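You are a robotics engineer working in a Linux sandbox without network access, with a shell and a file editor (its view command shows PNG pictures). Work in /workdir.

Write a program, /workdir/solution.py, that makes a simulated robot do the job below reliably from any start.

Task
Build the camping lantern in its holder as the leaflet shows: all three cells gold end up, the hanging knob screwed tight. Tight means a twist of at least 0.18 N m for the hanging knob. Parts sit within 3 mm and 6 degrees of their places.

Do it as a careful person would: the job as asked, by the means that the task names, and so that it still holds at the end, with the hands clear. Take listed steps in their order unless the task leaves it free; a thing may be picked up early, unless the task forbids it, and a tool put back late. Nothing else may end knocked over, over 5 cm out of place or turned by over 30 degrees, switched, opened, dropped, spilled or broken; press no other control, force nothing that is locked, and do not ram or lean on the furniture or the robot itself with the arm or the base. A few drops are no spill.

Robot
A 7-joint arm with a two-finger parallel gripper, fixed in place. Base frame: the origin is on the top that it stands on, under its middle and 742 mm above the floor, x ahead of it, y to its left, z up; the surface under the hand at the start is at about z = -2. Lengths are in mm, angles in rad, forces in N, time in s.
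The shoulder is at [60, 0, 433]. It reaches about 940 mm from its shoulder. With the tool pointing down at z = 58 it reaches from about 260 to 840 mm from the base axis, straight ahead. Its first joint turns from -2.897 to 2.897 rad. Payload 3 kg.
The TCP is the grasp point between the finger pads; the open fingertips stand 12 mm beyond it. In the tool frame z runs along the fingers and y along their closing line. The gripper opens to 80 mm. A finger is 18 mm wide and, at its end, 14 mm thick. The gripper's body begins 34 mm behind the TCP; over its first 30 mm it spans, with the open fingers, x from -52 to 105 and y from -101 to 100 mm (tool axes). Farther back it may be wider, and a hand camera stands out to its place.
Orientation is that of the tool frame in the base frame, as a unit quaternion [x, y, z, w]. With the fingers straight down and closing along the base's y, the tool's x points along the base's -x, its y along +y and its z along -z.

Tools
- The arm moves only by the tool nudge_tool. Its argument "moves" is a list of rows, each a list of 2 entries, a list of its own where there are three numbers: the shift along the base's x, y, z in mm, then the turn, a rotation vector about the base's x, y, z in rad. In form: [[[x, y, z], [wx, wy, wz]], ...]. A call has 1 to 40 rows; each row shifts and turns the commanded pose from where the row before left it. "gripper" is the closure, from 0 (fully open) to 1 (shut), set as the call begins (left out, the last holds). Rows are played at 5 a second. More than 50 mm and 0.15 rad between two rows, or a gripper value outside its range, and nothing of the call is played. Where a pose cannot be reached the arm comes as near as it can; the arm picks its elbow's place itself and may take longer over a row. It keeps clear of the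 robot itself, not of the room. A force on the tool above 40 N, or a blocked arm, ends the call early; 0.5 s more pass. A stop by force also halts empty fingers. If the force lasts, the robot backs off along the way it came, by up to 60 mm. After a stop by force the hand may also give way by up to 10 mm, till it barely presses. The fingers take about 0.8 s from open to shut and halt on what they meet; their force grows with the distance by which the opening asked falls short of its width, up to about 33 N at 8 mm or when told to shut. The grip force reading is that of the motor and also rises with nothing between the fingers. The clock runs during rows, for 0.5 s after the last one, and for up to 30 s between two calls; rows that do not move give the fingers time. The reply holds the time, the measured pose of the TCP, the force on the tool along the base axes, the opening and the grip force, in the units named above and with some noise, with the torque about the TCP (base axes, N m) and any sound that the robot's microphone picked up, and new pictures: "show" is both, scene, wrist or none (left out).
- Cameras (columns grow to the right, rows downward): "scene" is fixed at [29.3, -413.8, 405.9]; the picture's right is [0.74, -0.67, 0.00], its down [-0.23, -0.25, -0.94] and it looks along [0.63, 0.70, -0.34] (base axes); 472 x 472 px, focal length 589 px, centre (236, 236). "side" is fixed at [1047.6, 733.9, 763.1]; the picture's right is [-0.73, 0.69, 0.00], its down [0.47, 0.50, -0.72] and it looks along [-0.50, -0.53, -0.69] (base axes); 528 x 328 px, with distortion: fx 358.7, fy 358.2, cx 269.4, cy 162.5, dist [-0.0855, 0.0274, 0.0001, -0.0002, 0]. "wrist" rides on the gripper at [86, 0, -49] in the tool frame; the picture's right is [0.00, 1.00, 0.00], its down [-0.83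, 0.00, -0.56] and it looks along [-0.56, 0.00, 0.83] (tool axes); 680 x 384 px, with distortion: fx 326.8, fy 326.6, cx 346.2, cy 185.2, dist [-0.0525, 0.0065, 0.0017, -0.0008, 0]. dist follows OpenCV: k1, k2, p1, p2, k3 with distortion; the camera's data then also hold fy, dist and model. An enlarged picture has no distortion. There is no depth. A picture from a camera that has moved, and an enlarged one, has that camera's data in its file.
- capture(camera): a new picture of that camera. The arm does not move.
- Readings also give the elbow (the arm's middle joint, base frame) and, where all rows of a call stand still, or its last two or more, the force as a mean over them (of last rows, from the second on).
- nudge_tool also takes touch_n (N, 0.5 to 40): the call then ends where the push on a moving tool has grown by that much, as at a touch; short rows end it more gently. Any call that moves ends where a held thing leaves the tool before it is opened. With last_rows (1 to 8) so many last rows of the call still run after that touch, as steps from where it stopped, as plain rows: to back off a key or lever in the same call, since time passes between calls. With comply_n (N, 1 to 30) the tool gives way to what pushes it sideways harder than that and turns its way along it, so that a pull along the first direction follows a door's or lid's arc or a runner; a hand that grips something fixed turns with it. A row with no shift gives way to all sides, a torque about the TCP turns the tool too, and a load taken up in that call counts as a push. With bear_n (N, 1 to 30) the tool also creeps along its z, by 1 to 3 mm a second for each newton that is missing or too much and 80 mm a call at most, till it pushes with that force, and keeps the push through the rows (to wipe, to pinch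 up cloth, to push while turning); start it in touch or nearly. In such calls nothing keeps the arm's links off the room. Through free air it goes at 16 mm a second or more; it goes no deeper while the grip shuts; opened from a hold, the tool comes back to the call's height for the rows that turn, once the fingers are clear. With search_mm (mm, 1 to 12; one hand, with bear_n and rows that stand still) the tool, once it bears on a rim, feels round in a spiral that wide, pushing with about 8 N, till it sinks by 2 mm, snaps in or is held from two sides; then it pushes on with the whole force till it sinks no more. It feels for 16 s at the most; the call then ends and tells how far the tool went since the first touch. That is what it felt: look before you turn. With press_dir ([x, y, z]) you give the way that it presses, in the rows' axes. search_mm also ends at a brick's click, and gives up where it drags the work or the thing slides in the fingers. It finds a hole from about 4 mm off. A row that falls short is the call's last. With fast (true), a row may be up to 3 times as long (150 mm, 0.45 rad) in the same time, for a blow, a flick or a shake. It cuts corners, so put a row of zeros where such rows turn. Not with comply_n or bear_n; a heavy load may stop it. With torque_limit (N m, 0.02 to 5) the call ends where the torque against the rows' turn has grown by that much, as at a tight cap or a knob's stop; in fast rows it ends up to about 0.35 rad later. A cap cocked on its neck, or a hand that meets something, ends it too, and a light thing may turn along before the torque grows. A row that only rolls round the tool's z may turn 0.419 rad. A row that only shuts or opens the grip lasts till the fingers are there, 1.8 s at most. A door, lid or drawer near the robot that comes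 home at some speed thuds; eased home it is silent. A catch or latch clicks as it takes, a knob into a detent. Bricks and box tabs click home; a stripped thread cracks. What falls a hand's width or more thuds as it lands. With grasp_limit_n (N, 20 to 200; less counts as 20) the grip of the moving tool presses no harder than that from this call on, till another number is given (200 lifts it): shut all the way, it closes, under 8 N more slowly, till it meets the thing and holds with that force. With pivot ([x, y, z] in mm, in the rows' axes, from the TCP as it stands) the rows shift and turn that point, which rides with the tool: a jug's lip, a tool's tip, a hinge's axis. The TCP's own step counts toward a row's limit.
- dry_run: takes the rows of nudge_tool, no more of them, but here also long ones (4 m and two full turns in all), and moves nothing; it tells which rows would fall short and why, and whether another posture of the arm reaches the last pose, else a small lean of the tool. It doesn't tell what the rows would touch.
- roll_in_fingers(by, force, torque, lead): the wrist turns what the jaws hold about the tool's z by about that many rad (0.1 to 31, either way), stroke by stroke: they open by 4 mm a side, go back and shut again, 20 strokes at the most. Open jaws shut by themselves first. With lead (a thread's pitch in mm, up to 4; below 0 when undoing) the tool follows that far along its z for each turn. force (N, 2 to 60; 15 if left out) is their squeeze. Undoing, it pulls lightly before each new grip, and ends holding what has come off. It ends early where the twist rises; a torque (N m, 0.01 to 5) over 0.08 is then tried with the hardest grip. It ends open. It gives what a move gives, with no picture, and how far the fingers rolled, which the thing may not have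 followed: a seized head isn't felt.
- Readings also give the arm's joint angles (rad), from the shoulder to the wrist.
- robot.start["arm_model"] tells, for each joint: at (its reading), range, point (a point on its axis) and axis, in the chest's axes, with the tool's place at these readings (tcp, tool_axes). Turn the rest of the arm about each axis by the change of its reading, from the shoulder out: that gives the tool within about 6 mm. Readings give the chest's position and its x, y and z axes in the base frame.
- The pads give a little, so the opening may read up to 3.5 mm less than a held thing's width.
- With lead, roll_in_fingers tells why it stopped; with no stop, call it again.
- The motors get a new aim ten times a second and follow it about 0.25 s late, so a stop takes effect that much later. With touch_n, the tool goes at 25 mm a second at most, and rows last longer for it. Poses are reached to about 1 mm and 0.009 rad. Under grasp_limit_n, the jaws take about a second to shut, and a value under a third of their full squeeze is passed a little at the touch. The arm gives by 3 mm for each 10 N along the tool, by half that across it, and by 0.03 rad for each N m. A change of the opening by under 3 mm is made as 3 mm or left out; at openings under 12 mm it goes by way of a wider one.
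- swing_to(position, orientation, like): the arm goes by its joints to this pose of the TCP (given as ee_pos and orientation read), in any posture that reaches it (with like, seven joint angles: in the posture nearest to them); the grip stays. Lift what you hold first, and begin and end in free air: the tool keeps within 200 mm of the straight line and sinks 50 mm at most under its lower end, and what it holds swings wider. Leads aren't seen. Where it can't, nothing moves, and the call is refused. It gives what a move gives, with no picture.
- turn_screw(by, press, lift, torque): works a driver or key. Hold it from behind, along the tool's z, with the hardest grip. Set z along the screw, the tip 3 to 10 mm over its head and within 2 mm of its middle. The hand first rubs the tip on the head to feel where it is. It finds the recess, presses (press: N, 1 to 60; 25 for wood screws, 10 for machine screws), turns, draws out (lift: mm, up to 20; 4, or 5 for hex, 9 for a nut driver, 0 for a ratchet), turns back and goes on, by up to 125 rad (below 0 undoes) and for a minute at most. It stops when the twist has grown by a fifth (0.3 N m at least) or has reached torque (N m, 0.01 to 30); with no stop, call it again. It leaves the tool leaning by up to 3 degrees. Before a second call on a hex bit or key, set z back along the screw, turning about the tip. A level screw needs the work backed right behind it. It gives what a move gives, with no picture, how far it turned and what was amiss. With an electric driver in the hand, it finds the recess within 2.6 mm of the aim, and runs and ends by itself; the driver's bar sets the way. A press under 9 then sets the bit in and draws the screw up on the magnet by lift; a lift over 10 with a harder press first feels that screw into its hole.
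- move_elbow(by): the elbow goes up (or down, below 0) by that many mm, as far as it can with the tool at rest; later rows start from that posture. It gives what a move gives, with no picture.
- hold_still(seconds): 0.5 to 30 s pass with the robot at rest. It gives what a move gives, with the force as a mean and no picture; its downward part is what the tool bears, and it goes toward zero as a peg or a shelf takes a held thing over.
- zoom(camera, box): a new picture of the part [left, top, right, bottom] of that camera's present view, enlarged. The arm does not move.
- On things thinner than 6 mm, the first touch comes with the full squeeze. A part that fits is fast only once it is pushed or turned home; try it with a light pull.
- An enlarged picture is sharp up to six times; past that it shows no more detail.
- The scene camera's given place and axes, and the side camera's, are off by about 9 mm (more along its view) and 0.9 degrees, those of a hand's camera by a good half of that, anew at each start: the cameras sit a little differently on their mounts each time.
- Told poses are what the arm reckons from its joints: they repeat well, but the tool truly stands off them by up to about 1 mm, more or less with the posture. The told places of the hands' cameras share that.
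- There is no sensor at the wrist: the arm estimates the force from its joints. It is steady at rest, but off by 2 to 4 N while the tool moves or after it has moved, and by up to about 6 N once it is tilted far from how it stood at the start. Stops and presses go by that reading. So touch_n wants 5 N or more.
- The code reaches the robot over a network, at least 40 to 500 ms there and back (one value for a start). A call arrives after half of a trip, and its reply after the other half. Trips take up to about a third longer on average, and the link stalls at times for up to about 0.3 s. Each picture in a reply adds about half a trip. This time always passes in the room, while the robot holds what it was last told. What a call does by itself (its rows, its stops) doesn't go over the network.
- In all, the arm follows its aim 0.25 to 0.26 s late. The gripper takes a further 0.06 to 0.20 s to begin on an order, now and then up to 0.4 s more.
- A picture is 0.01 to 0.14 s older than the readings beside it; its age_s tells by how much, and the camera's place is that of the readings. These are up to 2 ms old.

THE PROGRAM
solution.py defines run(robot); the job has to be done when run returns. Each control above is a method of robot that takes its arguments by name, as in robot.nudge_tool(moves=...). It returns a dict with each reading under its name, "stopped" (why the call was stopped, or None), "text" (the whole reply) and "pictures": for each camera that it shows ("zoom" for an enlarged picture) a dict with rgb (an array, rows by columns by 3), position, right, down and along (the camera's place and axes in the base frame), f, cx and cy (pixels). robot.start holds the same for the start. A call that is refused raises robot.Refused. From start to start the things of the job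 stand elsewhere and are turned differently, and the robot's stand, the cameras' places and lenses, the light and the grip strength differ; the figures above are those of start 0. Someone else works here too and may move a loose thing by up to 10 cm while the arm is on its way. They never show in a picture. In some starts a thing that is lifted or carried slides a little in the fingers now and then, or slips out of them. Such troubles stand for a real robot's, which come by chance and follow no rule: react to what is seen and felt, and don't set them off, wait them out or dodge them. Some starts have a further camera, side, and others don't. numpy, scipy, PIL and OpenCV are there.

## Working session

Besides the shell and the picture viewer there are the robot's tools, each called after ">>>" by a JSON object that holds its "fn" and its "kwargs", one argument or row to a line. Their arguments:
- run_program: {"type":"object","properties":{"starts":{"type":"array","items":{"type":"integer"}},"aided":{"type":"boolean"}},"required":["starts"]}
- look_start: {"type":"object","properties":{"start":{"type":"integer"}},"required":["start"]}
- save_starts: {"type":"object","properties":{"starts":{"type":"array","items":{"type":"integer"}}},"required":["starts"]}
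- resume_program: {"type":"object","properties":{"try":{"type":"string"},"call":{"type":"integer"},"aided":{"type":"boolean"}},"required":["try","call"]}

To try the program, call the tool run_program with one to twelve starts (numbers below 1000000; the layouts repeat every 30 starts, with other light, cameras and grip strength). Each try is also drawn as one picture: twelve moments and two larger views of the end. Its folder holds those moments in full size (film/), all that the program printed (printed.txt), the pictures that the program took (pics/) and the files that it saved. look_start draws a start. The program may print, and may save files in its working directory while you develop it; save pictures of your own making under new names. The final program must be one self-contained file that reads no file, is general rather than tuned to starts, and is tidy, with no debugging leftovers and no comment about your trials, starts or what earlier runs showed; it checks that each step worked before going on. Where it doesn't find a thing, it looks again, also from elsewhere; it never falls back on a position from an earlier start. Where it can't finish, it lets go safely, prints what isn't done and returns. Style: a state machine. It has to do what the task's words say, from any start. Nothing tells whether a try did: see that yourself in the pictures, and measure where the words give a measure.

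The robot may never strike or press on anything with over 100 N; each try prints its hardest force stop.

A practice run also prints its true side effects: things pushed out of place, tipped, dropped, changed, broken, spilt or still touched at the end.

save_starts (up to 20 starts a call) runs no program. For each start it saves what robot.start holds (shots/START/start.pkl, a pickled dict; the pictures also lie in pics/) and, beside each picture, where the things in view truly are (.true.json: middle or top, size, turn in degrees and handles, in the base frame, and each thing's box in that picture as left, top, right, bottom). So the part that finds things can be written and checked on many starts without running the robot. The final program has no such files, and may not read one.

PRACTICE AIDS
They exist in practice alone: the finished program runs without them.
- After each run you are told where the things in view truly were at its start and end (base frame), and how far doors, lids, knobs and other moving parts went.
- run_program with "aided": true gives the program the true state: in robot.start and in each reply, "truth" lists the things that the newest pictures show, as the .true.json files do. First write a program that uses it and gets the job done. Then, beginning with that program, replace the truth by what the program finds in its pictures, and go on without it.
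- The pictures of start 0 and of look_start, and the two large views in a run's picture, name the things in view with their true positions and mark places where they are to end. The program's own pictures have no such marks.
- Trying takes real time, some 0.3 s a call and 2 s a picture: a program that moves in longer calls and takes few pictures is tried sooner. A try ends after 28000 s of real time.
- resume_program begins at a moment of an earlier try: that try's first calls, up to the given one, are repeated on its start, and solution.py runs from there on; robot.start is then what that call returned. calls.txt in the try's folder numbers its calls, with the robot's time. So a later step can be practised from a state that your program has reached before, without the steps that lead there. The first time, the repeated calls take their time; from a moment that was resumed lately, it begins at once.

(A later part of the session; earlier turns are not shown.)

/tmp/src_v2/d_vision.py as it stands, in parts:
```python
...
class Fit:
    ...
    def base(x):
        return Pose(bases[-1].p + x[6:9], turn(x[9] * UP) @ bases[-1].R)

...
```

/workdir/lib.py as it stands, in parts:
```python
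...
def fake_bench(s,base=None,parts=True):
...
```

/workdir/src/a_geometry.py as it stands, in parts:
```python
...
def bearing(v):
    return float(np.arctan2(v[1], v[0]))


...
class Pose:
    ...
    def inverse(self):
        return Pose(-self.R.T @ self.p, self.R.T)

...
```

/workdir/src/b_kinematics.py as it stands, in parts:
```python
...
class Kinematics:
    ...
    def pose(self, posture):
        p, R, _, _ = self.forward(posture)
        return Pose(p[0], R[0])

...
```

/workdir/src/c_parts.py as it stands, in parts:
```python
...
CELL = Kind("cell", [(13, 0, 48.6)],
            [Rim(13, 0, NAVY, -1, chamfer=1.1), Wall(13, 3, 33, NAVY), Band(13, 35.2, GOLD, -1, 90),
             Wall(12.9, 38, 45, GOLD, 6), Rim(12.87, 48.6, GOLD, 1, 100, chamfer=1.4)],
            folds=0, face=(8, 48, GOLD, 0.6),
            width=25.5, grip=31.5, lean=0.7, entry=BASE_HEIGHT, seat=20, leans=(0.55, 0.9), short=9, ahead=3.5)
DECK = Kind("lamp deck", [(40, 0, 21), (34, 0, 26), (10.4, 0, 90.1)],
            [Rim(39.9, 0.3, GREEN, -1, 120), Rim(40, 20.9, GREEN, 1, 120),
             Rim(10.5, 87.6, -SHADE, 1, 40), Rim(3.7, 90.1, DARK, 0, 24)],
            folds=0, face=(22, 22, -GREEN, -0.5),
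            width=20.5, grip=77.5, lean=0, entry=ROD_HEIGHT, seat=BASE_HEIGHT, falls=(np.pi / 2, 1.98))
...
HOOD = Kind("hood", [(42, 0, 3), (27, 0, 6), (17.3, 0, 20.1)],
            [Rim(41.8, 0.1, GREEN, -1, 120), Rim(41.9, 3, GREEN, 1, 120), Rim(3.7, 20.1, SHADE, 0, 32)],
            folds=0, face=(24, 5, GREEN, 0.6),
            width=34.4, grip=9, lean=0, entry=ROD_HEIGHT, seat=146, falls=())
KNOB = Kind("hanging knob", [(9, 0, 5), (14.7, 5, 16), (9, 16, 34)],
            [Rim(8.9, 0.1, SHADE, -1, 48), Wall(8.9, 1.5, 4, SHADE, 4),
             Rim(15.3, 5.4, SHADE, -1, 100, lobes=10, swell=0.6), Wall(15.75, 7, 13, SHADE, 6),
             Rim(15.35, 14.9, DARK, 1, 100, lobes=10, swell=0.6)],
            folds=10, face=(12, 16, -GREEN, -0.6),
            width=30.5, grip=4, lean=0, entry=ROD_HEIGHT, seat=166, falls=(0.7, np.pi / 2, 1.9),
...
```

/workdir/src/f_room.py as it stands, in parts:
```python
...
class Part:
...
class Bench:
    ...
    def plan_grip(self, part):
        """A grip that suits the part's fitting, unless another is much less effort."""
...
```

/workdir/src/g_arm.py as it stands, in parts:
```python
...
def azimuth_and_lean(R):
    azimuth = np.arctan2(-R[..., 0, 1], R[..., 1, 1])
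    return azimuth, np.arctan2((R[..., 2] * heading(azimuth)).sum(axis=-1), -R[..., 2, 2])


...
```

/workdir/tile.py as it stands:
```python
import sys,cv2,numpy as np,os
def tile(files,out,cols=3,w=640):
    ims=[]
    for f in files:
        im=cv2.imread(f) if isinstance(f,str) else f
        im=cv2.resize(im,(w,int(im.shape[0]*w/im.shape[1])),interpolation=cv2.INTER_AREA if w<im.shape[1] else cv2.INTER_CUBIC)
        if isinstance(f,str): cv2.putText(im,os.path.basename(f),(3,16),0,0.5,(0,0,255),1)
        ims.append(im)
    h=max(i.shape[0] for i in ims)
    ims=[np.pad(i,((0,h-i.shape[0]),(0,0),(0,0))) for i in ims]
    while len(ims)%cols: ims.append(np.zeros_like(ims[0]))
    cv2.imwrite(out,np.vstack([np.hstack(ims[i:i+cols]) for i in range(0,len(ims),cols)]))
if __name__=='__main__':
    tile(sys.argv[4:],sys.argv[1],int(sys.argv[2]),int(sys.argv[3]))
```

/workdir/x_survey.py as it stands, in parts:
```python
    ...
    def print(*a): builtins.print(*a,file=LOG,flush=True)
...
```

```bash
cd /workdir; cat lib.py | head -80; cat t_plan.py
```

```text
import os; os.environ['OMP_NUM_THREADS']='1'; os.environ['OPENBLAS_NUM_THREADS']='1'
import pickle,json,glob,re,sys,time
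for f in sorted(glob.glob('/workdir/src/*.py')): exec(compile(open(f).read(),f,'exec'))
from tile import tile
np.set_printoptions(suppress=True,precision=2,linewidth=200,legacy='1.25')
def unpack(p,mount=None):
    v=View(p,mount); v.clear=p['clear'].copy(); return v
NAMES={'large cell':CELL,'lamp deck':DECK,'diffuser tube':DIFFUSER,'lantern globe':GLOBE,'lantern hood':HOOD,'hanging knob':KNOB}
def draw(im,v,shape,pose,c=(0,0,255)):
    P=shape.outline((pose.inverse()@v.pose).p)[0]; uv=v.project(pose(P))
    for u in uv[v.shows(uv)]: cv2.circle(im,tuple(np.round(u*16).astype(int).tolist()),10,c,-1,cv2.LINE_AA,4)
    return im
def bgr(v): return v.rgb[:,:,::-1].astype(np.uint8).copy()

def things(s):
    th={}
    for f in glob.glob(f'/workdir/shots/{s%30}/pics/*.true.json'):
        for t in json.load(open(f))['things']: th[(t['name'],tuple(t['centre']))]=t
    return list(th.values())

class FA: pass
def fake_bench(s,base=None,parts=True):
    S=pickle.load(open(f'/workdir/shots/{s%30}/start.pkl','rb')); a=FA(); a.kinematics=Kinematics(S); a.joints=np.array(S['joint angles']); a.failed=[]; a.gap=50; B=Bench(a); T=things(s)
    b=[t for t in T if t['name']=='lantern base']
    if base is not None: B.base=base
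    elif b: b=b[0]; B.base=Pose([*b['centre'][:2],b['foot_top_z'][1]-175],turn(UP*np.radians(b['yaw'])))
    else:
        return None
    z=B.table
    for t in T:
        if parts and t['name'] in NAMES: B.loose.append(Part(NAMES[t['name']],Pose([*t['centre'][:2],z])))
        if 'leaflet' in t['name']: B.leaflet=Pose([*t['centre'][:2],z],turn(UP*np.radians(t['yaw'])))
    return B
def run_views(run,wide=True):
    D=pickle.load(open(f'/workdir/runs/{run}/data.pkl','rb')); mount=Pose(*D['mount']); out=[]
    for f in sorted(glob.glob(f'/workdir/runs/{run}/pics/*_zoom.json')):
        j=json.load(open(f)); im=cv2.imread(f[:-4]+'png')[:,:,::-1]
        if wide and j['f']/im.shape[1]>0.6: continue
        j['rgb']=im; v=View(j,mount); v.name=os.path.basename(f)[:3]; out.append(v)
    return D,out
from lib import *
for s in range(int(sys.argv[1]),int(sys.argv[2])):
    B=fake_bench(s)
    if B is None: continue
    o=f'{s:2d} n{len(B.loose)} b{np.degrees(B.outward(B.base.p)):3.0f} '
    f=lambda r:('%4.1f'%r.cost+'*'*len(r.blockers) if r.cost<99 else '   -')
    for seat in B.free_seats(CELL):
        r=B.plan_fit(CELL,CELL.held(.7),seat)
        o+='[%4d'%np.degrees(wrap(bearing(B.base.p-seat)-B.outward(seat)))+f(r)+(' %4.1f'%r.posture[6] if r.cost<99 else '')
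        B.fitted=[Part(CELL,Pose(w)) for w in B.free_seats(CELL) if np.linalg.norm(w-seat)>1]
        o+='|'+f(B.plan_fit(CELL,CELL.held(.7),seat))+']'; B.fitted=[]
    for p in sorted(B.loose,key=lambda p:ORDER.index(p.kind)):
        if p.kind is not CELL: B.loose=[x for x in B.loose if ORDER.index(x.kind)>=ORDER.index(p.kind)]
        r=B.plan_grip(p)
        if r.effort>4: o+=' '+p.kind.name[-4:]+f(r)
    print(o,flush=True)
```

```bash
cd /workdir; cat > t_wall.py <<'E'
from lib import *
for s in range(30):
    B=fake_bench(s)
    if B is None or B.leaflet is None: print(s,'none'); continue
    L=B.leaflet.inverse()
    S=pickle.load(open(f'/workdir/shots/{s}/start.pkl','rb'))
    print(s,'shoulder',L(B.arm.kinematics.shoulder)[:2].round(),'base',L(B.base.p)[:2].round(),'tcp',L(S['ee_pos']).round(),'yaw %.0f'%np.degrees(bearing(B.leaflet.R[:,0])),'scene',L(S['pictures']['scene']['position']).round(), 'robot x %.0f'%np.degrees(bearing(L.R[:,0])))
E
python3 t_wall.py
```

```text
0 none
1 shoulder [429. -75.] base [  -5. -297.] tcp [  49. -274.  271.] yaw 169 scene [ 784. -496.  494.] robot x -169
2 shoulder [541. -33.] base [  84. -320.] tcp [ 116. -225.  259.] yaw -128 scene [ 623. -871.  446.] robot x 128
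3 shoulder [-617. -291.] base [ -72. -276.] tcp [-233. -294.  335.] yaw 87 scene [  853. -1036.   506.] robot x -87
4 none
5 none
6 shoulder [-465. -140.] base [  25. -295.] tcp [ -23. -171.  366.] yaw 52 scene [ 772. -548.  484.] robot x -52
7 none
8 none
9 shoulder [ 489. -499.] base [ -33. -320.] tcp [ 127. -314.  303.] yaw -85 scene [ 756. -279.  326.] robot x 85
10 shoulder [-526. -334.] base [ -35. -323.] tcp [ -58. -338.  319.] yaw 33 scene [ 803. -624.  473.] robot x -33
11 none
12 none
13 shoulder [-533. -485.] base [ -89. -301.] tcp [-127. -325.  334.] yaw 9 scene [ 653. -706.  489.] robot x -9
14 none
15 shoulder [-583. -478.] base [ -23. -307.] tcp [-293. -177.  352.] yaw 55 scene [-697. -870.  534.] robot x -55
16 none
17 shoulder [ 514. -532.] base [ -38. -318.] tcp [ 161. -257.  271.] yaw -87 scene [-718. -711.  431.] robot x 87
18 none
19 shoulder [-390. -621.] base [  -9. -338.] tcp [ -83. -290.  324.] yaw 0 scene [ 786. -591.  459.] robot x 0
20 none
21 shoulder [-447. -482.] base [  12. -335.] tcp [-186. -199.  297.] yaw 2 scene [ 627. -671.  499.] robot x -2
22 shoulder [460. -37.] base [  -4. -259.] tcp [  67. -363.  313.] yaw 77 scene [ 816. -636.  427.] robot x -77
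23 shoulder [ 460. -206.] base [  -7. -296.] tcp [ -35. -113.  266.] yaw -132 scene [ 585. -699.  509.] robot x 132
24 shoulder [ 527. -131.] base [ -34. -333.] tcp [ 124. -340.  277.] yaw -129 scene [ 545. -959.  480.] robot x 129
25 shoulder [-398. -442.] base [  -1. -349.] tcp [-186.  -37.  276.] yaw 3 scene [ 715. -962.  423.] robot x -3
26 none
27 shoulder [ 553. -152.] base [  42. -343.] tcp [ 128. -162.  272.] yaw 180 scene [ 787. -966.  418.] robot x -180
28 shoulder [ 537. -413.] base [ -17. -338.] tcp [  62. -304.  310.] yaw -131 scene [ -761. -1195.   606.] robot x 131
29 none
```

```bash
cd /workdir; grep -n 'left the tool' runs/022_start25/log.txt | cut -c1-200; grep -n -B14 -A3 'left the tool' runs/022_start25/log.txt | grep -v route | cut -c1-170 | head -120
```

```text
205:   #136 nudge 7  t223 [788.    0.   71.4] F [2.3 0.7 0.7] g 21.6  stopped in row 4: the held thing left the tool
206:TROUBLE the way up ended early (stopped in row 4: the held thing left the tool; the commanded pose is now the measured one)
236:   #156 nudge 7  t257 [788.1  -1.5 107.3] F [2.  0.4 0.9] g 21.8  stopped in row 7: the held thing left the tool
237:TROUBLE the way up ended early (stopped in row 7: the held thing left the tool; the commanded pose is now the measured one)
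317:   #207 nudge 7  t350 [338.5 205.4 123. ] F [-1.7  0.1  1.5] g 21.2  heard: thud | stopped in row 7: the held thing left the tool
318:TROUBLE the way up ended early (stopped in row 7: the held thing left the tool; the commanded pose is now the measured one)
348:   #227 nudge 7  t383 [358.2 204.5 108.4] F [ 0.1  0.4 -0.4] g 44.1  stopped in row 7: the held thing left the tool
349:TROUBLE the way up ended early (stopped in row 7: the held thing left the tool; the commanded pose is now the measured one)
191-   #125 swing 0  t206 [810.2  37.6 297.9] F [0.9 0.7 0.4] g 79.6 dq0.03 
192-STATE grip
193-GRIP cell [833.   -12.18   7.  ] [ 2.87 -0.72] 1.51 [-0.02  0.94 -0.07  1.53 -1.87  0.1  -1.08]
194-   #127 nudge 2 {'gripper': 0.40625} t208 [810.5  37.6 297.8] F [ 0.9  0.7 -0.1] g 47.5  
196-   #128 swing 0  t210 [872.6 -23.1 245.2] F [2.2 1.4 0.6] g 47.5 dq0.02 
197-   #129 swing 0  t212 [788.1   0.2 122.2] F [1.6 1.4 1.9] g 47.5 dq0.01 
198-   #130 nudge 15 {'touch_n': 8} t216 [788.6   0.5  56.7] F [2.1 0.1 1.7] g 47.5  
199-  see 131 cell [832.22 -12.58   5.17] d(fwd,left,up) [ 0.64  0.59 -1.82] tilt [57.3  -0.22] m0.98 w0.93 s1.00
200-   #132 nudge 4 {'touch_n': 8} t217 [787.5   0.1  42.5] F [2.5 0.2 1.5] g 47.5  
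201-   #133 nudge 7 {'touch_n': 8} t219 [787.7  -0.5  12.5] F [1.1 0.2 2.3] g 47.5  
202-   #134 nudge 2 {'gripper': 0.73125} t221 [787.8  -0.4  12.6] F [1.3 0.3 2.6] g 25.0  
203-  hold steady 0.98
204-  see 135 cell [832.42 -12.3    6.01] d(fwd,left,up) [-0.38  0.15 -1.2 ] tilt [57.3  -0.14] m0.98 w0.93 s0.74
205:   #136 nudge 7  t223 [788.    0.   71.4] F [2.3 0.7 0.7] g 21.6  stopped in row 4: the held thing left the tool
206:TROUBLE the way up ended early (stopped in row 4: the held thing left the tool; the commanded pose is now the measured one)
207-STATE recover
208-   #137 nudge 2 {'gripper': 0.58125} t224 [788.1   0.   71.5] F [2.4 0.5 1. ] g 33.7  
209-STATE survey
--
222-   #145 swing 0  t240 [811.3  36.3 298.5] F [ 1.3  0.6 -0.3] g 79.9 dq0.04 
223-STATE grip
224-GRIP cell [833.64 -13.61   7.  ] [ 2.88 -0.72] 1.51 [-0.03  0.94 -0.07  1.52 -1.88  0.09 -1.08]
225-   #147 nudge 2 {'gripper': 0.40625} t242 [811.1  36.3 298.5] F [ 1.4  0.4 -0.3] g 48.1  
227-   #148 swing 0  t244 [874.3 -24.1 246.2] F [2.9 0.9 1.1] g 48.1 dq0.01 
228-   #149 swing 0  t246 [789.2  -1.5 122.3] F [2.1 1.  1.4] g 48.1 dq0.01 
229-   #150 nudge 15 {'touch_n': 8} t250 [789.4  -1.7  56.7] F [1.4 1.  2. ] g 48.1  
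230-  see 151 cell [833.41 -13.67   5.4 ] d(fwd,left,up) [ 0.21  0.12 -1.6 ] tilt [57.3   0.14] m0.98 w0.93 s1.00
231-   #152 nudge 4 {'touch_n': 8} t251 [788.7  -1.6  43.3] F [2.  1.1 0.9] g 48.1  
232-   #153 nudge 7 {'touch_n': 8} t253 [788.7  -1.   12.3] F [1.  1.1 1.5] g 48.1  
233-   #154 nudge 2 {'gripper': 0.73125} t255 [788.4  -1.2  12.4] F [0.4 0.9 1.9] g 25.0  
234-  hold steady 1.00
235-  see 155 cell [833.34 -13.47   6.01] d(fwd,left,up) [ 0.11 -0.25 -0.95] tilt [57.3   0.16] m1.00 w1.00 s0.74
236:   #156 nudge 7  t257 [788.1  -1.5 107.3] F [2.  0.4 0.9] g 21.8  stopped in row 7: the held thing left the tool
237:TROUBLE the way up ended early (stopped in row 7: the held thing left the tool; the commanded pose is now the measured one)
238-STATE recover
239-   #157 nudge 2 {'gripper': 0.58125} t258 [788.5  -1.4 107. ] F [1.9 0.6 1.1] g 33.7  
240-STATE survey
--
303-GRIP cell [342.93 248.58   7.  ] [1.48 0.25] 7.13 [ 0.78  0.32  0.01  2.66  1.79  0.16 -2.47]
304-   #197 nudge 2 {'gripper': 0.40625} t332 [370.8 253.9 298.6] F [ 1.1  1.1 -0.2] g 48.1  
306-   #198 swing 0  t334 [337.  336.3 233.9] F [-1.5  0.   1.6] g 48.1 dq0.04 
307-   #199 swing 0  t336 [353.  325.3 176. ] F [-1.4  0.1  1.8] g 48.1 dq0.03 
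308-   #200 swing 0  t338 [338.8 205.5 124.1] F [-0.2 -0.4  0.7] g 48.1 dq0.01 
309-   #201 nudge 16 {'touch_n': 8} t342 [339.1 205.2  56.3] F [-0.9  0.7  1.1] g 48.1  
310-  see 202 cell [342.1  248.06   6.87] d(fwd,left,up) [-0.59  0.77 -0.12] tilt [-57.28  -1.26] m0.96 w0.84 s1.00
311-   #203 nudge 4 {'touch_n': 8} t344 [338.9 204.9  41.9] F [-0.8  0.4  1.2] g 48.1  
312-   #204 nudge 7 {'touch_n': 8} t346 [339.4 205.1  13.6] F [0.2 0.9 1.8] g 48.1  
313-   #205 nudge 2 {'gripper': 0.73125} t347 [339.4 205.   13.7] F [0.1 1.  1.8] g 25.0  
314-  hold steady 0.71
315-  hold slid 0.84
316-  see 206 cell [342.14 246.19   3.18] d(fwd,left,up) [-1.95 -0.35 -3.46] tilt [-56.99  -0.53] m0.84 w0.43 s0.68
317:   #207 nudge 7  t350 [338.5 205.4 123. ] F [-1.7  0.1  1.5] g 21.2  heard: thud | stopped in row 7: the held thing left the tool
318:TROUBLE the way up ended early (stopped in row 7: the held thing left the tool; the commanded pose is now the measured one)
319-STATE recover
320-   #208 nudge 2 {'gripper': 0.58125} t351 [338.5 205.5 122.9] F [-1.5  0.1  1.3] g 33.1  
321-STATE survey
--
334-   #216 swing 0  t366 [389.8 234.2 297.9] F [-0.5  0.2 -0.4] g 79.9 dq0.00 
335-STATE grip
336-GRIP cell [334.41 201.77   7.  ] [1.67 0.  ] 9.12 [ 0.59  0.3   0.01  2.79 -0.03  0.05 -1.05]
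337-   #218 nudge 2 {'gripper': 0.11750000000000005} t368 [390.1 234.2 298. ] F [-0.9 -0.1 -0.6] g 70.9  
339-   #219 swing 0  t370 [387.3 229.6 181.2] F [ 0.7 -0.2  0.1] g 70.9 dq0.04 
340-   #220 swing 0  t372 [358.1 203.9 122.5] F [ 0.2 -0.3  1. ] g 70.9 dq0.04 
341-   #221 nudge 16 {'touch_n': 8} t376 [358.7 204.2  54.5] F [0.9 0.4 1.3] g 70.9  
342-  see 222 cell [334.81 202.42   6.31] d(fwd,left,up) [ 0.6  -0.46 -0.69] tilt [ -0.01 -57.3 ] m0.99 w0.98 s1.00
343-   #223 nudge 4 {'touch_n': 8} t377 [358.8 205.3  39.9] F [0.3 0.3 1.9] g 70.9  
344-   #224 nudge 6 {'touch_n': 8} t379 [358.9 204.9  13. ] F [0.1 0.  0.3] g 70.9  
345-   #225 nudge 2 {'gripper': 0.4425} t381 [358.8 204.9  13.1] F [0.1 1.1 0.8] g 49.7  
346-  hold steady 0.96
347-  see 226 cell [334.16 202.66   6.2 ] d(fwd,left,up) [ 0.31  0.84 -0.91] tilt [ -0.03 -57.3 ] m0.96 w0.94 s0.59
348:   #227 nudge 7  t383 [358.2 204.5 108.4] F [ 0.1  0.4 -0.4] g 44.1  stopped in row 7: the held thing left the tool
349:TROUBLE the way up ended early (stopped in row 7: the held thing left the tool; the commanded pose is now the measured one)
350-STATE recover
351-   #228 nudge 2 {'gripper': 0.2925} t384 [358.5 204.7 108.3] F [ 0.6  0.  -0.6] g 57.1  
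352-STATE survey
```

```bash
cd /workdir; grep -v '^   #' runs/022_start25/log.txt | grep -E 'STATE (grip|set_down|carry)|GRIP|SETDOWN|FIT|TROUBLE|FOUND|GONE|DROPPED' | cut -c1-150; tail -30 runs/022_start25/log.txt | cut -c1-150
```

```text
FOUND cell [319.95 190.04  -6.  ] 0.0
FOUND cell [664.56  34.1   -6.  ] 0.0
FOUND cell [323.16  83.29  -6.  ] 0.0
FOUND lamp deck [542.62 231.3   -6.  ] 0.0
FOUND diffuser tube [634.88 286.39  -6.  ] 0.0
FOUND globe [544.49 -80.71  -6.  ] 0.0
FOUND hanging knob [620.28 -42.14  -6.  ] 0.0
FOUND hood [798.36 153.17  -6.  ] 0.0
STATE grip
GRIP cell [665.02  34.08  -6.  ] [2.88 0.7 ] 0.27 [-0.02  1.03  0.02  1.18  0.15  1.62 -2.93]
STATE carry
DROPPED cell
TROUBLE dev drop
FOUND cell [833.58 -12.28   7.  ] 1.57
STATE grip
GRIP cell [320.23 190.76  -6.  ] [-2.09  0.7 ] 0.5 [ 0.62  0.35  0.1   2.47 -0.28  1.02 -3.23]
STATE carry
FIT cell 2.87 0 [ 0.61  0.22 -0.04  2.7  -1.63  0.64 -3.49]
STATE grip
GRIP cell [323.84  84.11  -6.  ] [1.57 0.7 ] 1.51 [ 0.04  0.13  0.01  2.9   1.48  0.7  -2.96]
STATE carry
DROPPED cell
TROUBLE dev drop
FOUND cell [342.12 248.29   7.  ] 1.57
STATE grip
GRIP cell [833.   -12.18   7.  ] [ 2.87 -0.72] 1.51 [-0.02  0.94 -0.07  1.53 -1.87  0.1  -1.08]
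TROUBLE the way up ended early (stopped in row 4: the held thing left the tool; the commanded pose is now the measured one)
FOUND cell [834.44 -13.21   7.  ] 1.57
STATE grip
GRIP cell [833.64 -13.61   7.  ] [ 2.88 -0.72] 1.51 [-0.03  0.94 -0.07  1.52 -1.88  0.09 -1.08]
TROUBLE the way up ended early (stopped in row 7: the held thing left the tool; the commanded pose is now the measured one)
FOUND cell [793.73  -0.91   7.  ] 1.57
STATE grip
GRIP cell [793.29  -0.92   7.  ] [ 2.88 -0.72] 1.55 [-0.06  0.85  0.01  1.67 -2.12  0.17 -0.86]
STATE carry
FIT cell 2.36 0 [-0.18  0.49  0.04  2.28  0.76  1.09 -2.78]
STATE grip
GRIP cell [342.93 248.58   7.  ] [1.48 0.25] 7.13 [ 0.78  0.32  0.01  2.66  1.79  0.16 -2.47]
TROUBLE the way up ended early (stopped in row 7: the held thing left the tool; the commanded pose is now the measured one)
FOUND cell [334.83 201.38   7.  ] 1.57
STATE grip
GRIP cell [334.41 201.77   7.  ] [1.67 0.  ] 9.12 [ 0.59  0.3   0.01  2.79 -0.03  0.05 -1.05]
TROUBLE the way up ended early (stopped in row 7: the held thing left the tool; the commanded pose is now the measured one)
GONE lamp deck [543.65 231.32  -6.  ]
FOUND lamp deck [656.71 222.78  -6.  ] 0.0
TROUBLE no cell is to be seen
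TROUBLE no cell is to be seen
   #282 swing 0  t526 [464.3 200.2 419.5] F [-1.1  0.1  0. ] g 79.9 dq0.08 
   #283 swing 0  t528 [551.8 350.3 394.8] F [-0.8 -0.4 -0.5] g 79.9 dq0.01 
  see 285 cell [289.87 200.2    7.04] d(fwd,left,up) [-4.65  7.61  0.05] tilt [-51.5 -25.1] m0.44 w0.33 s0.32
  route [110] 116.32
   #286 swing 0  t534 [301.9 277.5 395.3] F [-0.7 -1.1 -0.3] g 79.9 dq0.01 
  route [110] 127.96
   #288 swing 0  t539 [ 412.9 -107.   395.6] F [-1.2  0.6 -0.3] g 79.9 dq0.01 
  route [110] 125.89
   #290 swing 0  t545 [663.  -34.7 395.1] F [-1.2 -0.4  1.4] g 79.9 dq0.02 
  route [110] 128.85
   #292 swing 0  t551 [731.7  42.  362.6] F [-0.1 -0.2 -0.7] g 79.9 dq0.01 
   #293 swing 0  t553 [779.  129.  363.9] F [0.6 0.4 1.1] g 79.9 dq0.03 
   #294 swing 0  t555 [793.8 212.5 395. ] F [1.6 1.  1. ] g 79.9 dq0.01 
  route [110] 67.48
   #296 swing 0  t561 [431.  242.8 396.8] F [1.1 0.9 1.4] g 79.9 dq0.01 
  route [110] 66.24
   #298 swing 0  t566 [515.6 119.8 384.4] F [0.2 0.8 0.7] g 79.9 dq0.01 
   #299 swing 0  t568 [528.1  -0.6 395.6] F [-0.8  1.4 -1.1] g 79.9 dq0.00 
  route [227, 269, 311, 353, 395] 26.7
   #301 swing 0  t574 [450.1 261.1 382.7] F [ 2.5 -0.5 -0.4] g 79.9 dq0.37 
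   #302 swing 0  t577 [157.3 444.3 364. ] F [1.1 0.5 1.7] g 79.9 dq0.05 
  route [183, 225, 267, 309, 351] 27.09
   #304 swing 0  t582 [ 69.  411.7 356.5] F [ 2.   0.2 -0.1] g 79.9 dq0.08 
   #305 swing 0  t584 [-56.6 402.5 390.1] F [-0.5 -0.2 -0.6] g 79.9 dq0.01 
  route [2383, 2425, 2467, 2509, 2551] 2.88
   #307 swing 0  t591 [443.7 322.3 399. ] F [-0.6 -0.6  0.7] g 79.9 dq0.16 
   #308 swing 0  t594 [ 574.3 -268.7  395.5] F [-1.4 -0.1 -0.1] g 79.9 dq0.02 
  route [110] 125.83
   #310 swing 0  t599 [ 291.6 -370.3  394.8] F [-1.2  0.4 -0.5] g 79.9 dq0.01 
TROUBLE no cell is to be seen
```

View /workdir/runs/022_start25/film.png

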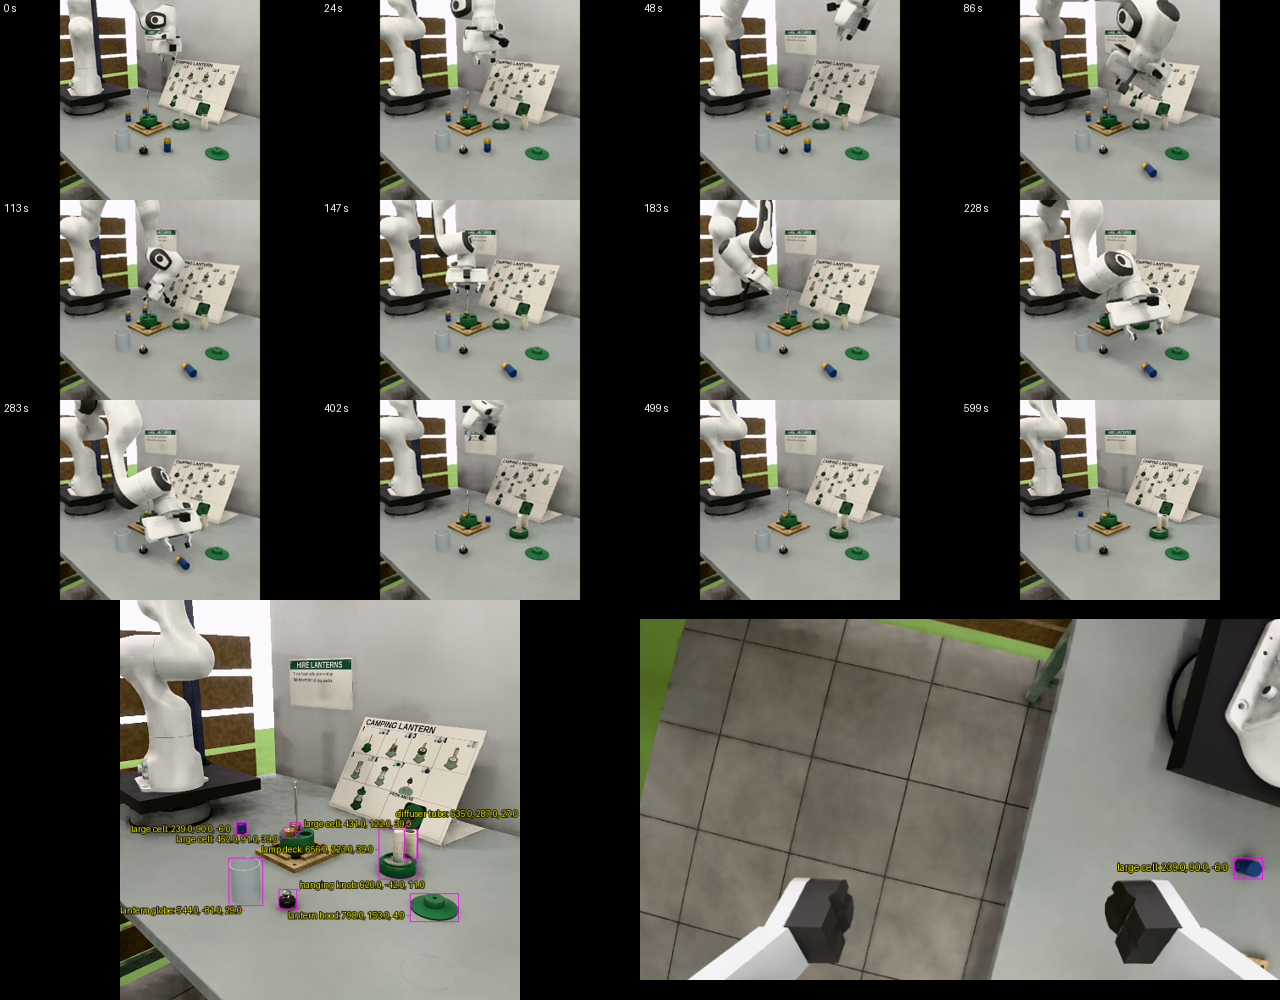

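```bash
cd /workdir; for s in 5 29; do echo == $s; n=$(grep -n 'no free place' runs/022_start$s/log.txt | head -1 | cut -d: -f1); awk -v n=$n 'NR>=n-26 && NR<=n' runs/022_start$s/log.txt | grep -v route | cut -c1-170; done; grep -h -E 'LEAFLET|blocked|passed its limit' runs/022_start{5,8,27,29}/log.txt | grep -v TROUBLE | cut -c1-190
```

```text
== 5
   #280 nudge 2 {'gripper': 0.0} t560 [595.3 -97.6 397.2] F [ 2.7  0.  -0.1] g 80.0  stops so far: 2, the hardest at 40 N
   #281 swing 0  t562 [ 595.3 -255.   348.6] F [ 2.1  1.4 -1.1] g 80.0 dq0.06 stops so far: 2, the hardest at 40 N
   #282 swing 0  t564 [ 530.2 -421.7  309.4] F [0.8 1.4 2.3] g 80.0 dq0.01 stops so far: 2, the hardest at 40 N
STATE grip
GRIP cell [ 499.73 -451.23   42.97] [-2.36  0.2 ] 6.8 [-0.43  0.71 -0.34  1.88  0.04  0.6   1.63]
   #284 nudge 2 {'gripper': 0.40625} t567 [ 530.4 -421.4  309.2] F [0.7 1.6 2.1] g 48.0  stops so far: 2, the hardest at 40 N
   #285 swing 0  t569 [ 529.1 -417.9  242.9] F [1.1 1.2 1.6] g 48.0 dq0.01 stops so far: 2, the hardest at 40 N
   #286 swing 0  t572 [ 520.3 -426.   190.5] F [1.7 1.7 0.3] g 48.0 dq0.00 stops so far: 2, the hardest at 40 N
   #287 swing 0  t574 [ 502.3 -448.3  149.6] F [1.3 0.8 0.4] g 48.0 dq0.03 stops so far: 2, the hardest at 40 N
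   #288 nudge 16 {'touch_n': 8} t578 [ 502.5 -448.4   78.5] F [1.4 1.6 0. ] g 48.0  stops so far: 2, the hardest at 40 N
  see 289 cell [ 499.45 -451.92   44.49] d(fwd,left,up) [0.68 0.29 1.53] tilt [-0.  0.] m0.66 w0.00 s1.00
   #290 nudge 4 {'touch_n': 8} t580 [ 501.8 -449.    64.6] F [1.3 1.8 0. ] g 48.0  stops so far: 2, the hardest at 40 N
   #291 nudge 6 {'touch_n': 8} t582 [ 502.3 -449.4   40. ] F [0.2 1.1 1. ] g 48.0  stops so far: 2, the hardest at 40 N
   #292 nudge 2 {'gripper': 0.73125} t584 [ 502.4 -449.4   40.2] F [0.4 0.9 1. ] g 25.2  stops so far: 2, the hardest at 40 N
  hold steady 0.77
  hold slid 0.80
  see 293 cell [ 499.4  -452.09   44.86] d(fwd,left,up) [ 0.15 -0.14  1.9 ] tilt [-0.04  0.02] m0.77 w0.51 s0.81
   #294 nudge 7  t586 [ 501.8 -448.   149.2] F [-0.4  1.  -0.9] g 25.2  stops so far: 2, the hardest at 40 N
STATE carry
FIT cell inf 0 None
STATE set_down
  hold steady 0.77
  hold slid 0.77
  see 295 cell [ 498.8  -450.95  153.95] d(fwd,left,up) [ 0.18  0.1  -0.03] tilt [-0.03 -0.03] m0.77 w0.51 s0.81
TROUBLE there is no free place for the cell
== 29
CHOOSE hanging knob [(1.9, 0)] 3.49 0
STATE inspect
   #485 nudge 2 {'gripper': 0.0} t788 [400.2 598.  388. ] F [-2.1  0.6 -0.1] g 79.9  stops so far: 1, the hardest at 40 N
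   #486 swing 0  t790 [292.  663.  335.8] F [-1.4  0.8  0.3] g 79.9 dq0.03 stops so far: 1, the hardest at 40 N
   #487 swing 0  t792 [190.4 712.6 299.8] F [-0.5  0.2  1.3] g 79.9 dq0.01 stops so far: 1, the hardest at 40 N
STATE grip
GRIP hanging knob [148.72 712.66  -7.64] [1.05 0.  ] 1.95 [ 1.45  0.96 -0.01  1.42  0.01  0.76  0.39]
   #489 nudge 2 {'gripper': 0.34375} t794 [190.6 712.5 299.9] F [-0.4  0.1  1.2] g 52.1  stops so far: 1, the hardest at 40 N
   #490 swing 0  t795 [148.8 712.8 118.7] F [-1.7  0.6  0.6] g 52.1 dq0.01 stops so far: 1, the hardest at 40 N
   #491 nudge 13 {'touch_n': 8} t798 [149.1 712.8  60.4] F [-0.9  0.9  1.3] g 52.1  stops so far: 1, the hardest at 40 N
  see 492 hanging knob [148.24 712.62  -8.14] d(fwd,left,up) [-0.28  0.39 -0.5 ] tilt [0. 0.] m0.97 w0.93 s1.00
   #493 nudge 4 {'touch_n': 8} t800 [148.4 712.8  45.3] F [-2.2  0.5  1. ] g 52.1  stops so far: 1, the hardest at 40 N
   #494 nudge 9 {'touch_n': 8} t802 [148.2 712.1   7.8] F [-1.3 -0.2  1.3] g 52.1  stops so far: 1, the hardest at 40 N
   #495 nudge 2 {'gripper': 0.66875} t804 [148.2 712.1   7.9] F [-1.1 -0.2  1.4] g 30.4  stops so far: 1, the hardest at 40 N
  hold steady 0.73
  hold slid 0.81
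  see 496 hanging knob [147.77 710.02  -6.45] d(fwd,left,up) [-2.62 -0.66  1.48] tilt [3.22 0.12] m0.81 w0.75 s0.59
   #497 nudge 6  t806 [148.6 712.1 117.3] F [-0.7  1.2 -0.3] g 30.4  stops so far: 1, the hardest at 40 N
STATE carry
FIT hanging knob inf 0 None
STATE set_down
  hold steady 0.91
  hold slid 0.84
  see 498 hanging knob [147.48 709.79 103.27] d(fwd,left,up) [-0.21  0.01  0.07] tilt [3.25 0.1 ] m0.91 w0.62 s0.60
TROUBLE there is no free place for the hanging knob
LEAFLET [ 373.52 -477.26   -5.63]
   #112 nudge 18 {'touch_n': 6} t193 [ 500.5 -205.7   63.5] F [ 1.6 -0.9 -2.3] g 24.8  stops so far: 1, the hardest at 40 N | stopped in row 17: the force on the tool passed its limit at 40 
   #249 swing 0  t480 [ 309.7 -356.8  349. ] F [ 0.6  0.  -2.9] g 80.0 dq0.27 the wrist leant on something, up to 27 N | stops so far: 2, the hardest at 40 N | stopped: the arm was blocked (
LEAFLET [615.66 277.28  -5.95]
   #191 swing 0  t334 [445.2 215.  348.7] F [ 1.9 -2.2  0.6] g 80.0 dq0.37 the wrist leant on something, up to 28 N | stops so far: 1 | stopped: the arm was blocked
   #193 swing 0  t337 [445.5 214.6 348.5] F [ 2.1 -1.9  0.1] g 80.0 dq1.02 the wrist leant on something, up to 16 N | stops so far: 2 | stopped: the arm was blocked
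   #231 swing 0  t420 [446.2 214.7 348.2] F [ 1.8 -3.6  0.7] g 80.0 dq0.21 the wrist leant on something, up to 171 N | stops so far: 3 | stopped: the arm was blocked
   #233 swing 0  t423 [446.2 214.8 347.3] F [ 1.5 -2.   0.5] g 80.0 dq0.97 the wrist leant on something, up to 18 N | stops so far: 4 | stopped: the arm was blocked
   #273 swing 0  t510 [416.3 192.8 286.3] F [ 1.5 -1.8 -0.2] g 80.0 dq0.69 the wrist leant on something, up to 95 N | stops so far: 5 | stopped: the arm was blocked (hand on something outsid
   #275 swing 0  t512 [416.2 192.4 295.7] F [ 1.5 -3.3 -1.1] g 80.0 dq0.02 the wrist leant on something, up to 16 N | stops so far: 6 | stopped: the arm was blocked
   #315 swing 0  t595 [445.8 215.8 350.1] F [ 1.5 -2.5  0.6] g 80.0 dq0.21 the wrist leant on something, up to 38 N | hardest press of base, trunk or arm so far: 32 N | stops so far: 7 | sto
   #354 swing 0  t681 [400.2 181.1 280.4] F [ 3.2 -2.4 -0.9] g 80.0 dq0.64 the wrist leant on something, up to 25 N | hardest press of base, trunk or arm so far: 32 N | stops so far: 8, the 
   #394 swing 0  t767 [445.9 216.2 349.8] F [ 2.  -1.8  0.4] g 80.0 dq0.26 the wrist leant on something, up to 103 N | hardest press of base, trunk or arm so far: 87 N | stops so far: 9, the
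   #433 swing 0  t854 [416.2 192.6 286. ] F [ 2.3 -2.  -0.2] g 80.0 dq0.70 the wrist leant on something, up to 20 N | hardest press of base, trunk or arm so far: 87 N | stops so far: 10, the
LEAFLET [ 612.65 -154.06   -2.85]
   #148 nudge 9 {'touch_n': 8} t225 [362.4 175.9  15.8] F [0.9 0.  1.3] g 52.8  stops so far: 1, the hardest at 40 N | stopped in row 9: the force on the tool passed its limit at 40 N (the r
LEAFLET [-157.77  613.53   -7.64]
   #93 nudge 18 {'touch_n': 6} t140 [143.5 517.2  61.6] F [-0.8  0.6  1.8] g 25.1  stops so far: 1, the hardest at 40 N | stopped in row 17: the force on the tool passed its limit at 40 N (t
```

```bash
cd /workdir; for s in 13 29; do echo == $s; grep -v '^   #' runs/022_start$s/log.txt | grep -E 'GRIP|SETDOWN|TROUBLE|FOUND|GONE|DROPPED|VERIFY' | tail -n +9 | uniq | cut -c1-75 | grep -v 'dev drop' | paste -sd'|' | sed 's/  */ /g'; done
```

```text
== 13
GRIP cell [298.54 273.37 -8.77] [-2.09 0.7 ] 0.52 [ 0.78 0.44 0.11 2.3|DROPPED cell|FOUND cell [302.16 278.91 4.23] 1.57|GRIP cell [310.41 210.04 -8.77] [-1.05 0.7 ] 1.17 [ 0.91 0.26 0.03 2.6|TROUBLE the cell is no longer where it was|FOUND cell [372.46 175.31 -8.77] 0.0|GRIP cell [428.69 370.03 -8.77] [1.05 0. ] 4.36 [ 0.82 0.47 -0.03 2.3 |SETDOWN cell [521.67 59.05 35.83] 0.09|GRIP cell [520.72 59.19 -8.77] [2.36 0.7 ] 0.28 [-0.08 0.56 0.05 2.09 |VERIFY cell 0.26|GRIP cell [372.79 175.16 -8.77] [-0.52 0.7 ] 4.3 [ 0.72 0.23 -0.04 2.73|DROPPED cell|FOUND cell [354.62 187.37 4.23] 1.57|GRIP cell [302.37 278.55 4.23] [-2.09 0.25] 5.97 [ 0.73 0.4 0.13 2.4|SETDOWN cell [526.37 54.58 35.15] 0.46|GRIP cell [522.7 59.6 -8.77] [2.36 0.7 ] 0.27 [-0.08 0.56 0.05 2.08 |VERIFY cell -0.09|GRIP cell [354.22 188. 4.23] [ 0.99 -0.35] 11.73 [ 0.59 0.34 -0.05 2.|DROPPED cell|FOUND cell [352.52 186.31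 4.23] 1.57|GRIP cell [352.77 186.21 4.23] [ 0.98 -0.35] 11.73 [ 0.59 0.34 -0.05 2.|SETDOWN cell [521.4 58.34 11.32] 0.13|GRIP cell [523.29 85.83 4.23] [-1.31 -0.87] 0.24 [-0.23 0.63 0.08 2.1|VERIFY cell 0.12|GRIP lamp deck [338.56 102.45 -8.77] [2.88 0. ] 2.66 [-0.26 0.31 0.74 |DROPPED lamp deck|FOUND lamp deck [390.42 87.96 -8.77] 0.0|GRIP lamp deck [390.21 87.59 -8.77] [0.26 0. ] 0.47 [ 0.27 -0.01 -0.01 |VERIFY lamp deck 0.01|GRIP diffuser tube [740.02 156.45 -8.77] [1.31 0. ] 0.05 [ 0.23 0.8 0.|DROPPED diffuser tube|FOUND diffuser tube [697.66 49.08 6.23] 1.57|GRIP diffuser tube [697.93 49.41 6.23] [-1.91 0.25] 6.89 [ 0.73 1.03 -|SETDOWN diffuser tube [524.34 56.17 59.68] 0.23|GRIP diffuser tube [522.5 58.83 -8.77] [-0. 0.] 0.1 [ 0.12 0.3 0. |VERIFY diffuser tube 0.3|GRIP globe [580.95 373.34 -8.77] [-0.26 0. ] 0.22 [ 0.63 0.65 -0.01 1.|DROPPED globe|FOUND globe [444.55 407.17 20.23] 1.57|GRIP globe [445.79 412.28 20.23] [-0.25 -0.72] 4.31 [0.52 0.89 0.06 1.52 0|VERIFY globe 0.6|GRIP hood [746.53 256.62 -8.77] [1.57 0. ] 0.06 [ 0.36 1. -0. 1.34 |DROPPED hood|FOUND hood [746.64 252.75 -8.77] 0.0|GRIP hood [746.35 252.47 -8.77] [1.57 0. ] 0.06 [ 0.35 0.99 -0. 1.35 |VERIFY hood 0.13|GRIP hanging knob [594.98 152.43 -8.77] [2.88 0. ] 1.56 [-0.22 0.67 0.4|DROPPED hanging knob|FOUND hanging knob [939.84 98.86 -8.77] 0.0|TROUBLE the hand cannot get at the hanging knob
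== 29
GRIP cell [ 78.88 375.76 -7.64] [2.88 0.7 ] 0.84 [ 1.27 0.28 0.04 2.63 |DROPPED cell|FOUND cell [ 86.28 373.23 5.36] 1.57|GRIP cell [186.7 744.59 -7.64] [2.88 0.7 ] 2.59 [ 1.19 1.11 0.11 1.12 |VERIFY cell -0.92|GRIP cell [ 50.66 555.98 -7.64] [-2.62 0. ] 4.98 [ 1.51 0.53 0.07 2.1|DROPPED cell|FOUND cell [ -2.34 651.71 5.36] 1.57|GRIP cell [ 85.52 373.68 5.36] [2.88 0.25] 6.12 [ 0.76 0.38 0.58 2.74 |SETDOWN cell [355.56 489.19 35.07] 0.42|SETDOWN cell [356.26 487.56 35.79] 0.22|GRIP cell [350.76 489.04 -7.64] [-2.62 0.7 ] 0.23 [ 0.92 0.87 0.03 1.4|VERIFY cell -0.8|GRIP globe [ 61.02 698.48 -7.64] [-2.36 0. ] 0.1 [ 1.57 0.8 -0. 1.5|SETDOWN globe [350.2 488.81 59.49] 0.07|GRIP cell [ -6.93 656.81 5.36] [-2.56 0.5 ] 4.86 [ 1.48 1.03 0.05 1.2|DROPPED cell|FOUND cell [114.36 736.82 5.36] 1.57|GRIP cell [113.93 736.6 5.36] [-2.56 -0.72] 2.16 [ 1.72 0.9 -0.12 1.6|VERIFY cell -1.65|GRIP lamp deck [-18.71 312.34 -7.64] [2.09 0. ] 2.56 [ 0.91 0.11 0.85 |DROPPED lamp deck|FOUND lamp deck [ 13.14 273.73 -7.64] 0.0|GRIP lamp deck [ 12.07 274.14 -7.64] [-1.57 0. ] 2.8 [ 1.65 -0.01 0.06 |VERIFY lamp deck -0.26|GRIP diffuser tube [231.79 427.05 -7.64] [1.31 0. ] 0.13 [ 1.18 0.29 0.|DROPPED diffuser tube|FOUND diffuser tube [478.93 375.09 7.36] 1.57|GRIP diffuser tube [479.26 375.03 7.36] [1.11 0.25] 5.59 [ 0.37 0.53 0.|SETDOWN diffuser tube [258.95 364.88 60.29] 0.54|GRIP diffuser tube [258.19 368.1 -7.64] [1.05 0. ] 0.13 [ 1.07 0.21 0.|VERIFY diffuser tube -0.32|GRIP globe [351.63 488.92 -7.64] [0.79 0. ] 0.1 [ 1.03 0.49 0. 2.14 |DROPPED globe|FOUND globe [359.32 477.42 -7.64] 0.0|GRIP globe [358.93 478.87 -7.64] [0.79 0. ] 0.09 [ 1.01 0.48 0. 2.16|VERIFY globe -0.71|GRIP hood [314.53 663.95 -7.64] [-0.52 0. ] 0.67 [ 1.36 0.94 -0.19 1.4|DROPPED hood|FOUND hood [289.29 663.87 -7.64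] 0.0|GRIP hood [288.48 663.6 -7.64] [-0.52 0. ] 1.35 [ 1.41 0.91 -0.2 1.5|VERIFY hood -0.25|GRIP hanging knob [413.25 673.76 -7.64] [-0.26 0. ] 0.23 [ 1.09 1.12 0|DROPPED hanging knob|FOUND hanging knob [147.8 712.63 -7.64] 0.0|GRIP hanging knob [148.72 712.66 -7.64] [1.05 0. ] 1.95 [ 1.45 0.96 -0.0|TROUBLE there is no free place for the hanging knob
```

```bash
cd /workdir; cat sub.py; grep -v '^   #' runs/022_start13/log.txt | tail -12 | cut -c1-150; cat > t1.py <<'E'
from lib import *
B=fake_bench(13,parts=False)
for r in (850,880,900,920,940,970,1000):
  o=[]
  for k in (KNOB,CELL,HOOD,DECK):
    p=Part(k,Pose([r,99,B.table])); g=B.plan_grip(p)
    o.append('%s %.1f %s'%(k.name[-4:],g.cost,g.pose and np.round(azimuth_and_lean(g.pose.R),2)))
  print(r,o)
E
python3 t1.py
```

```text
def sub(f,a,b):
    f='/workdir/src/'+f if '/' not in f else f
    import glob; f=glob.glob(f+'*')[0]
    s=open(f).read(); assert s.count(a)==1,(f,a,s.count(a)); open(f,'w').write(s.replace(a,b))

def cut(f,a,b,new):
    import glob; f=glob.glob('/workdir/src/'+f+'*')[0]; s=open(f).read(); i=s.index(a); j=s.index(b,i) if b else len(s); open(f,'w').write(s[:i]+new+s[j:])
CHOOSE hanging knob [(inf, 0)] 3.48 0
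STATE inspect
  route [110] 135.61
TROUBLE the hand cannot get at the hanging knob
STATE recover
STATE survey
  route [110] 135.46
STATE choose
CHOOSE hanging knob [(inf, 0)] 3.48 0
STATE inspect
  route [110] 135.6
TROUBLE the hand cannot get at the hanging knob
850 ['knob 4.8 [-0.   0.2]', 'cell 0.4 [1.05 0.7 ]', 'hood 4.7 [-0.   0.2]', 'deck 4.5 [-0.   0.2]']
880 ['knob 5.5 [-0.    0.45]', 'cell 0.3 [0.26 0.7 ]', 'hood 5.3 [-0.    0.45]', 'deck 5.0 [-0.    0.45]']
900 ['knob inf None', 'cell 0.4 [0.26 0.7 ]', 'hood 7.2 [ 3.14 -0.7 ]', 'deck 5.1 [-0.    0.45]']
920 ['knob inf None', 'cell inf None', 'hood inf None', 'deck 6.0 [ 3.14 -0.7 ]']
940 ['knob inf None', 'cell inf None', 'hood inf None', 'deck inf None']
970 ['knob inf None', 'cell inf None', 'hood inf None', 'deck inf None']
1000 ['knob inf None', 'cell inf None', 'hood inf None', 'deck inf None']
```

```bash
cd /workdir; grep -H route runs/020_*/log.txt runs/022_start{13,29,25,19,1,4,18,23,24,27}/log.txt | awk '$NF<8' | cut -c6-120 | sed 's/.log.txt: *route//' | head -50
```

```text
020_start16 [941] 1.83
020_start16 [397] 3.4
020_start19 [760] 1.26
020_start19 [329] 0.77
020_start22 [1643, 412, 246, 592, 987] -1.2
020_start3 [32730, 4106, 1055, 999, 1249] 1.19
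022_start29 [198, 240, 282, 2600, 38150] -41.14
022_start29 [566, 608, 650, 2531, 51780] -41.47
022_start25 [176, 204, 235] 6.66
022_start25 [2446, 2488, 2530, 2572, 2614] 2.63
022_start25 [2383, 2425, 2467, 2509, 2551] 2.88
022_start24 [1707, 1749, 1791, 1833, 1875] 3.1
```

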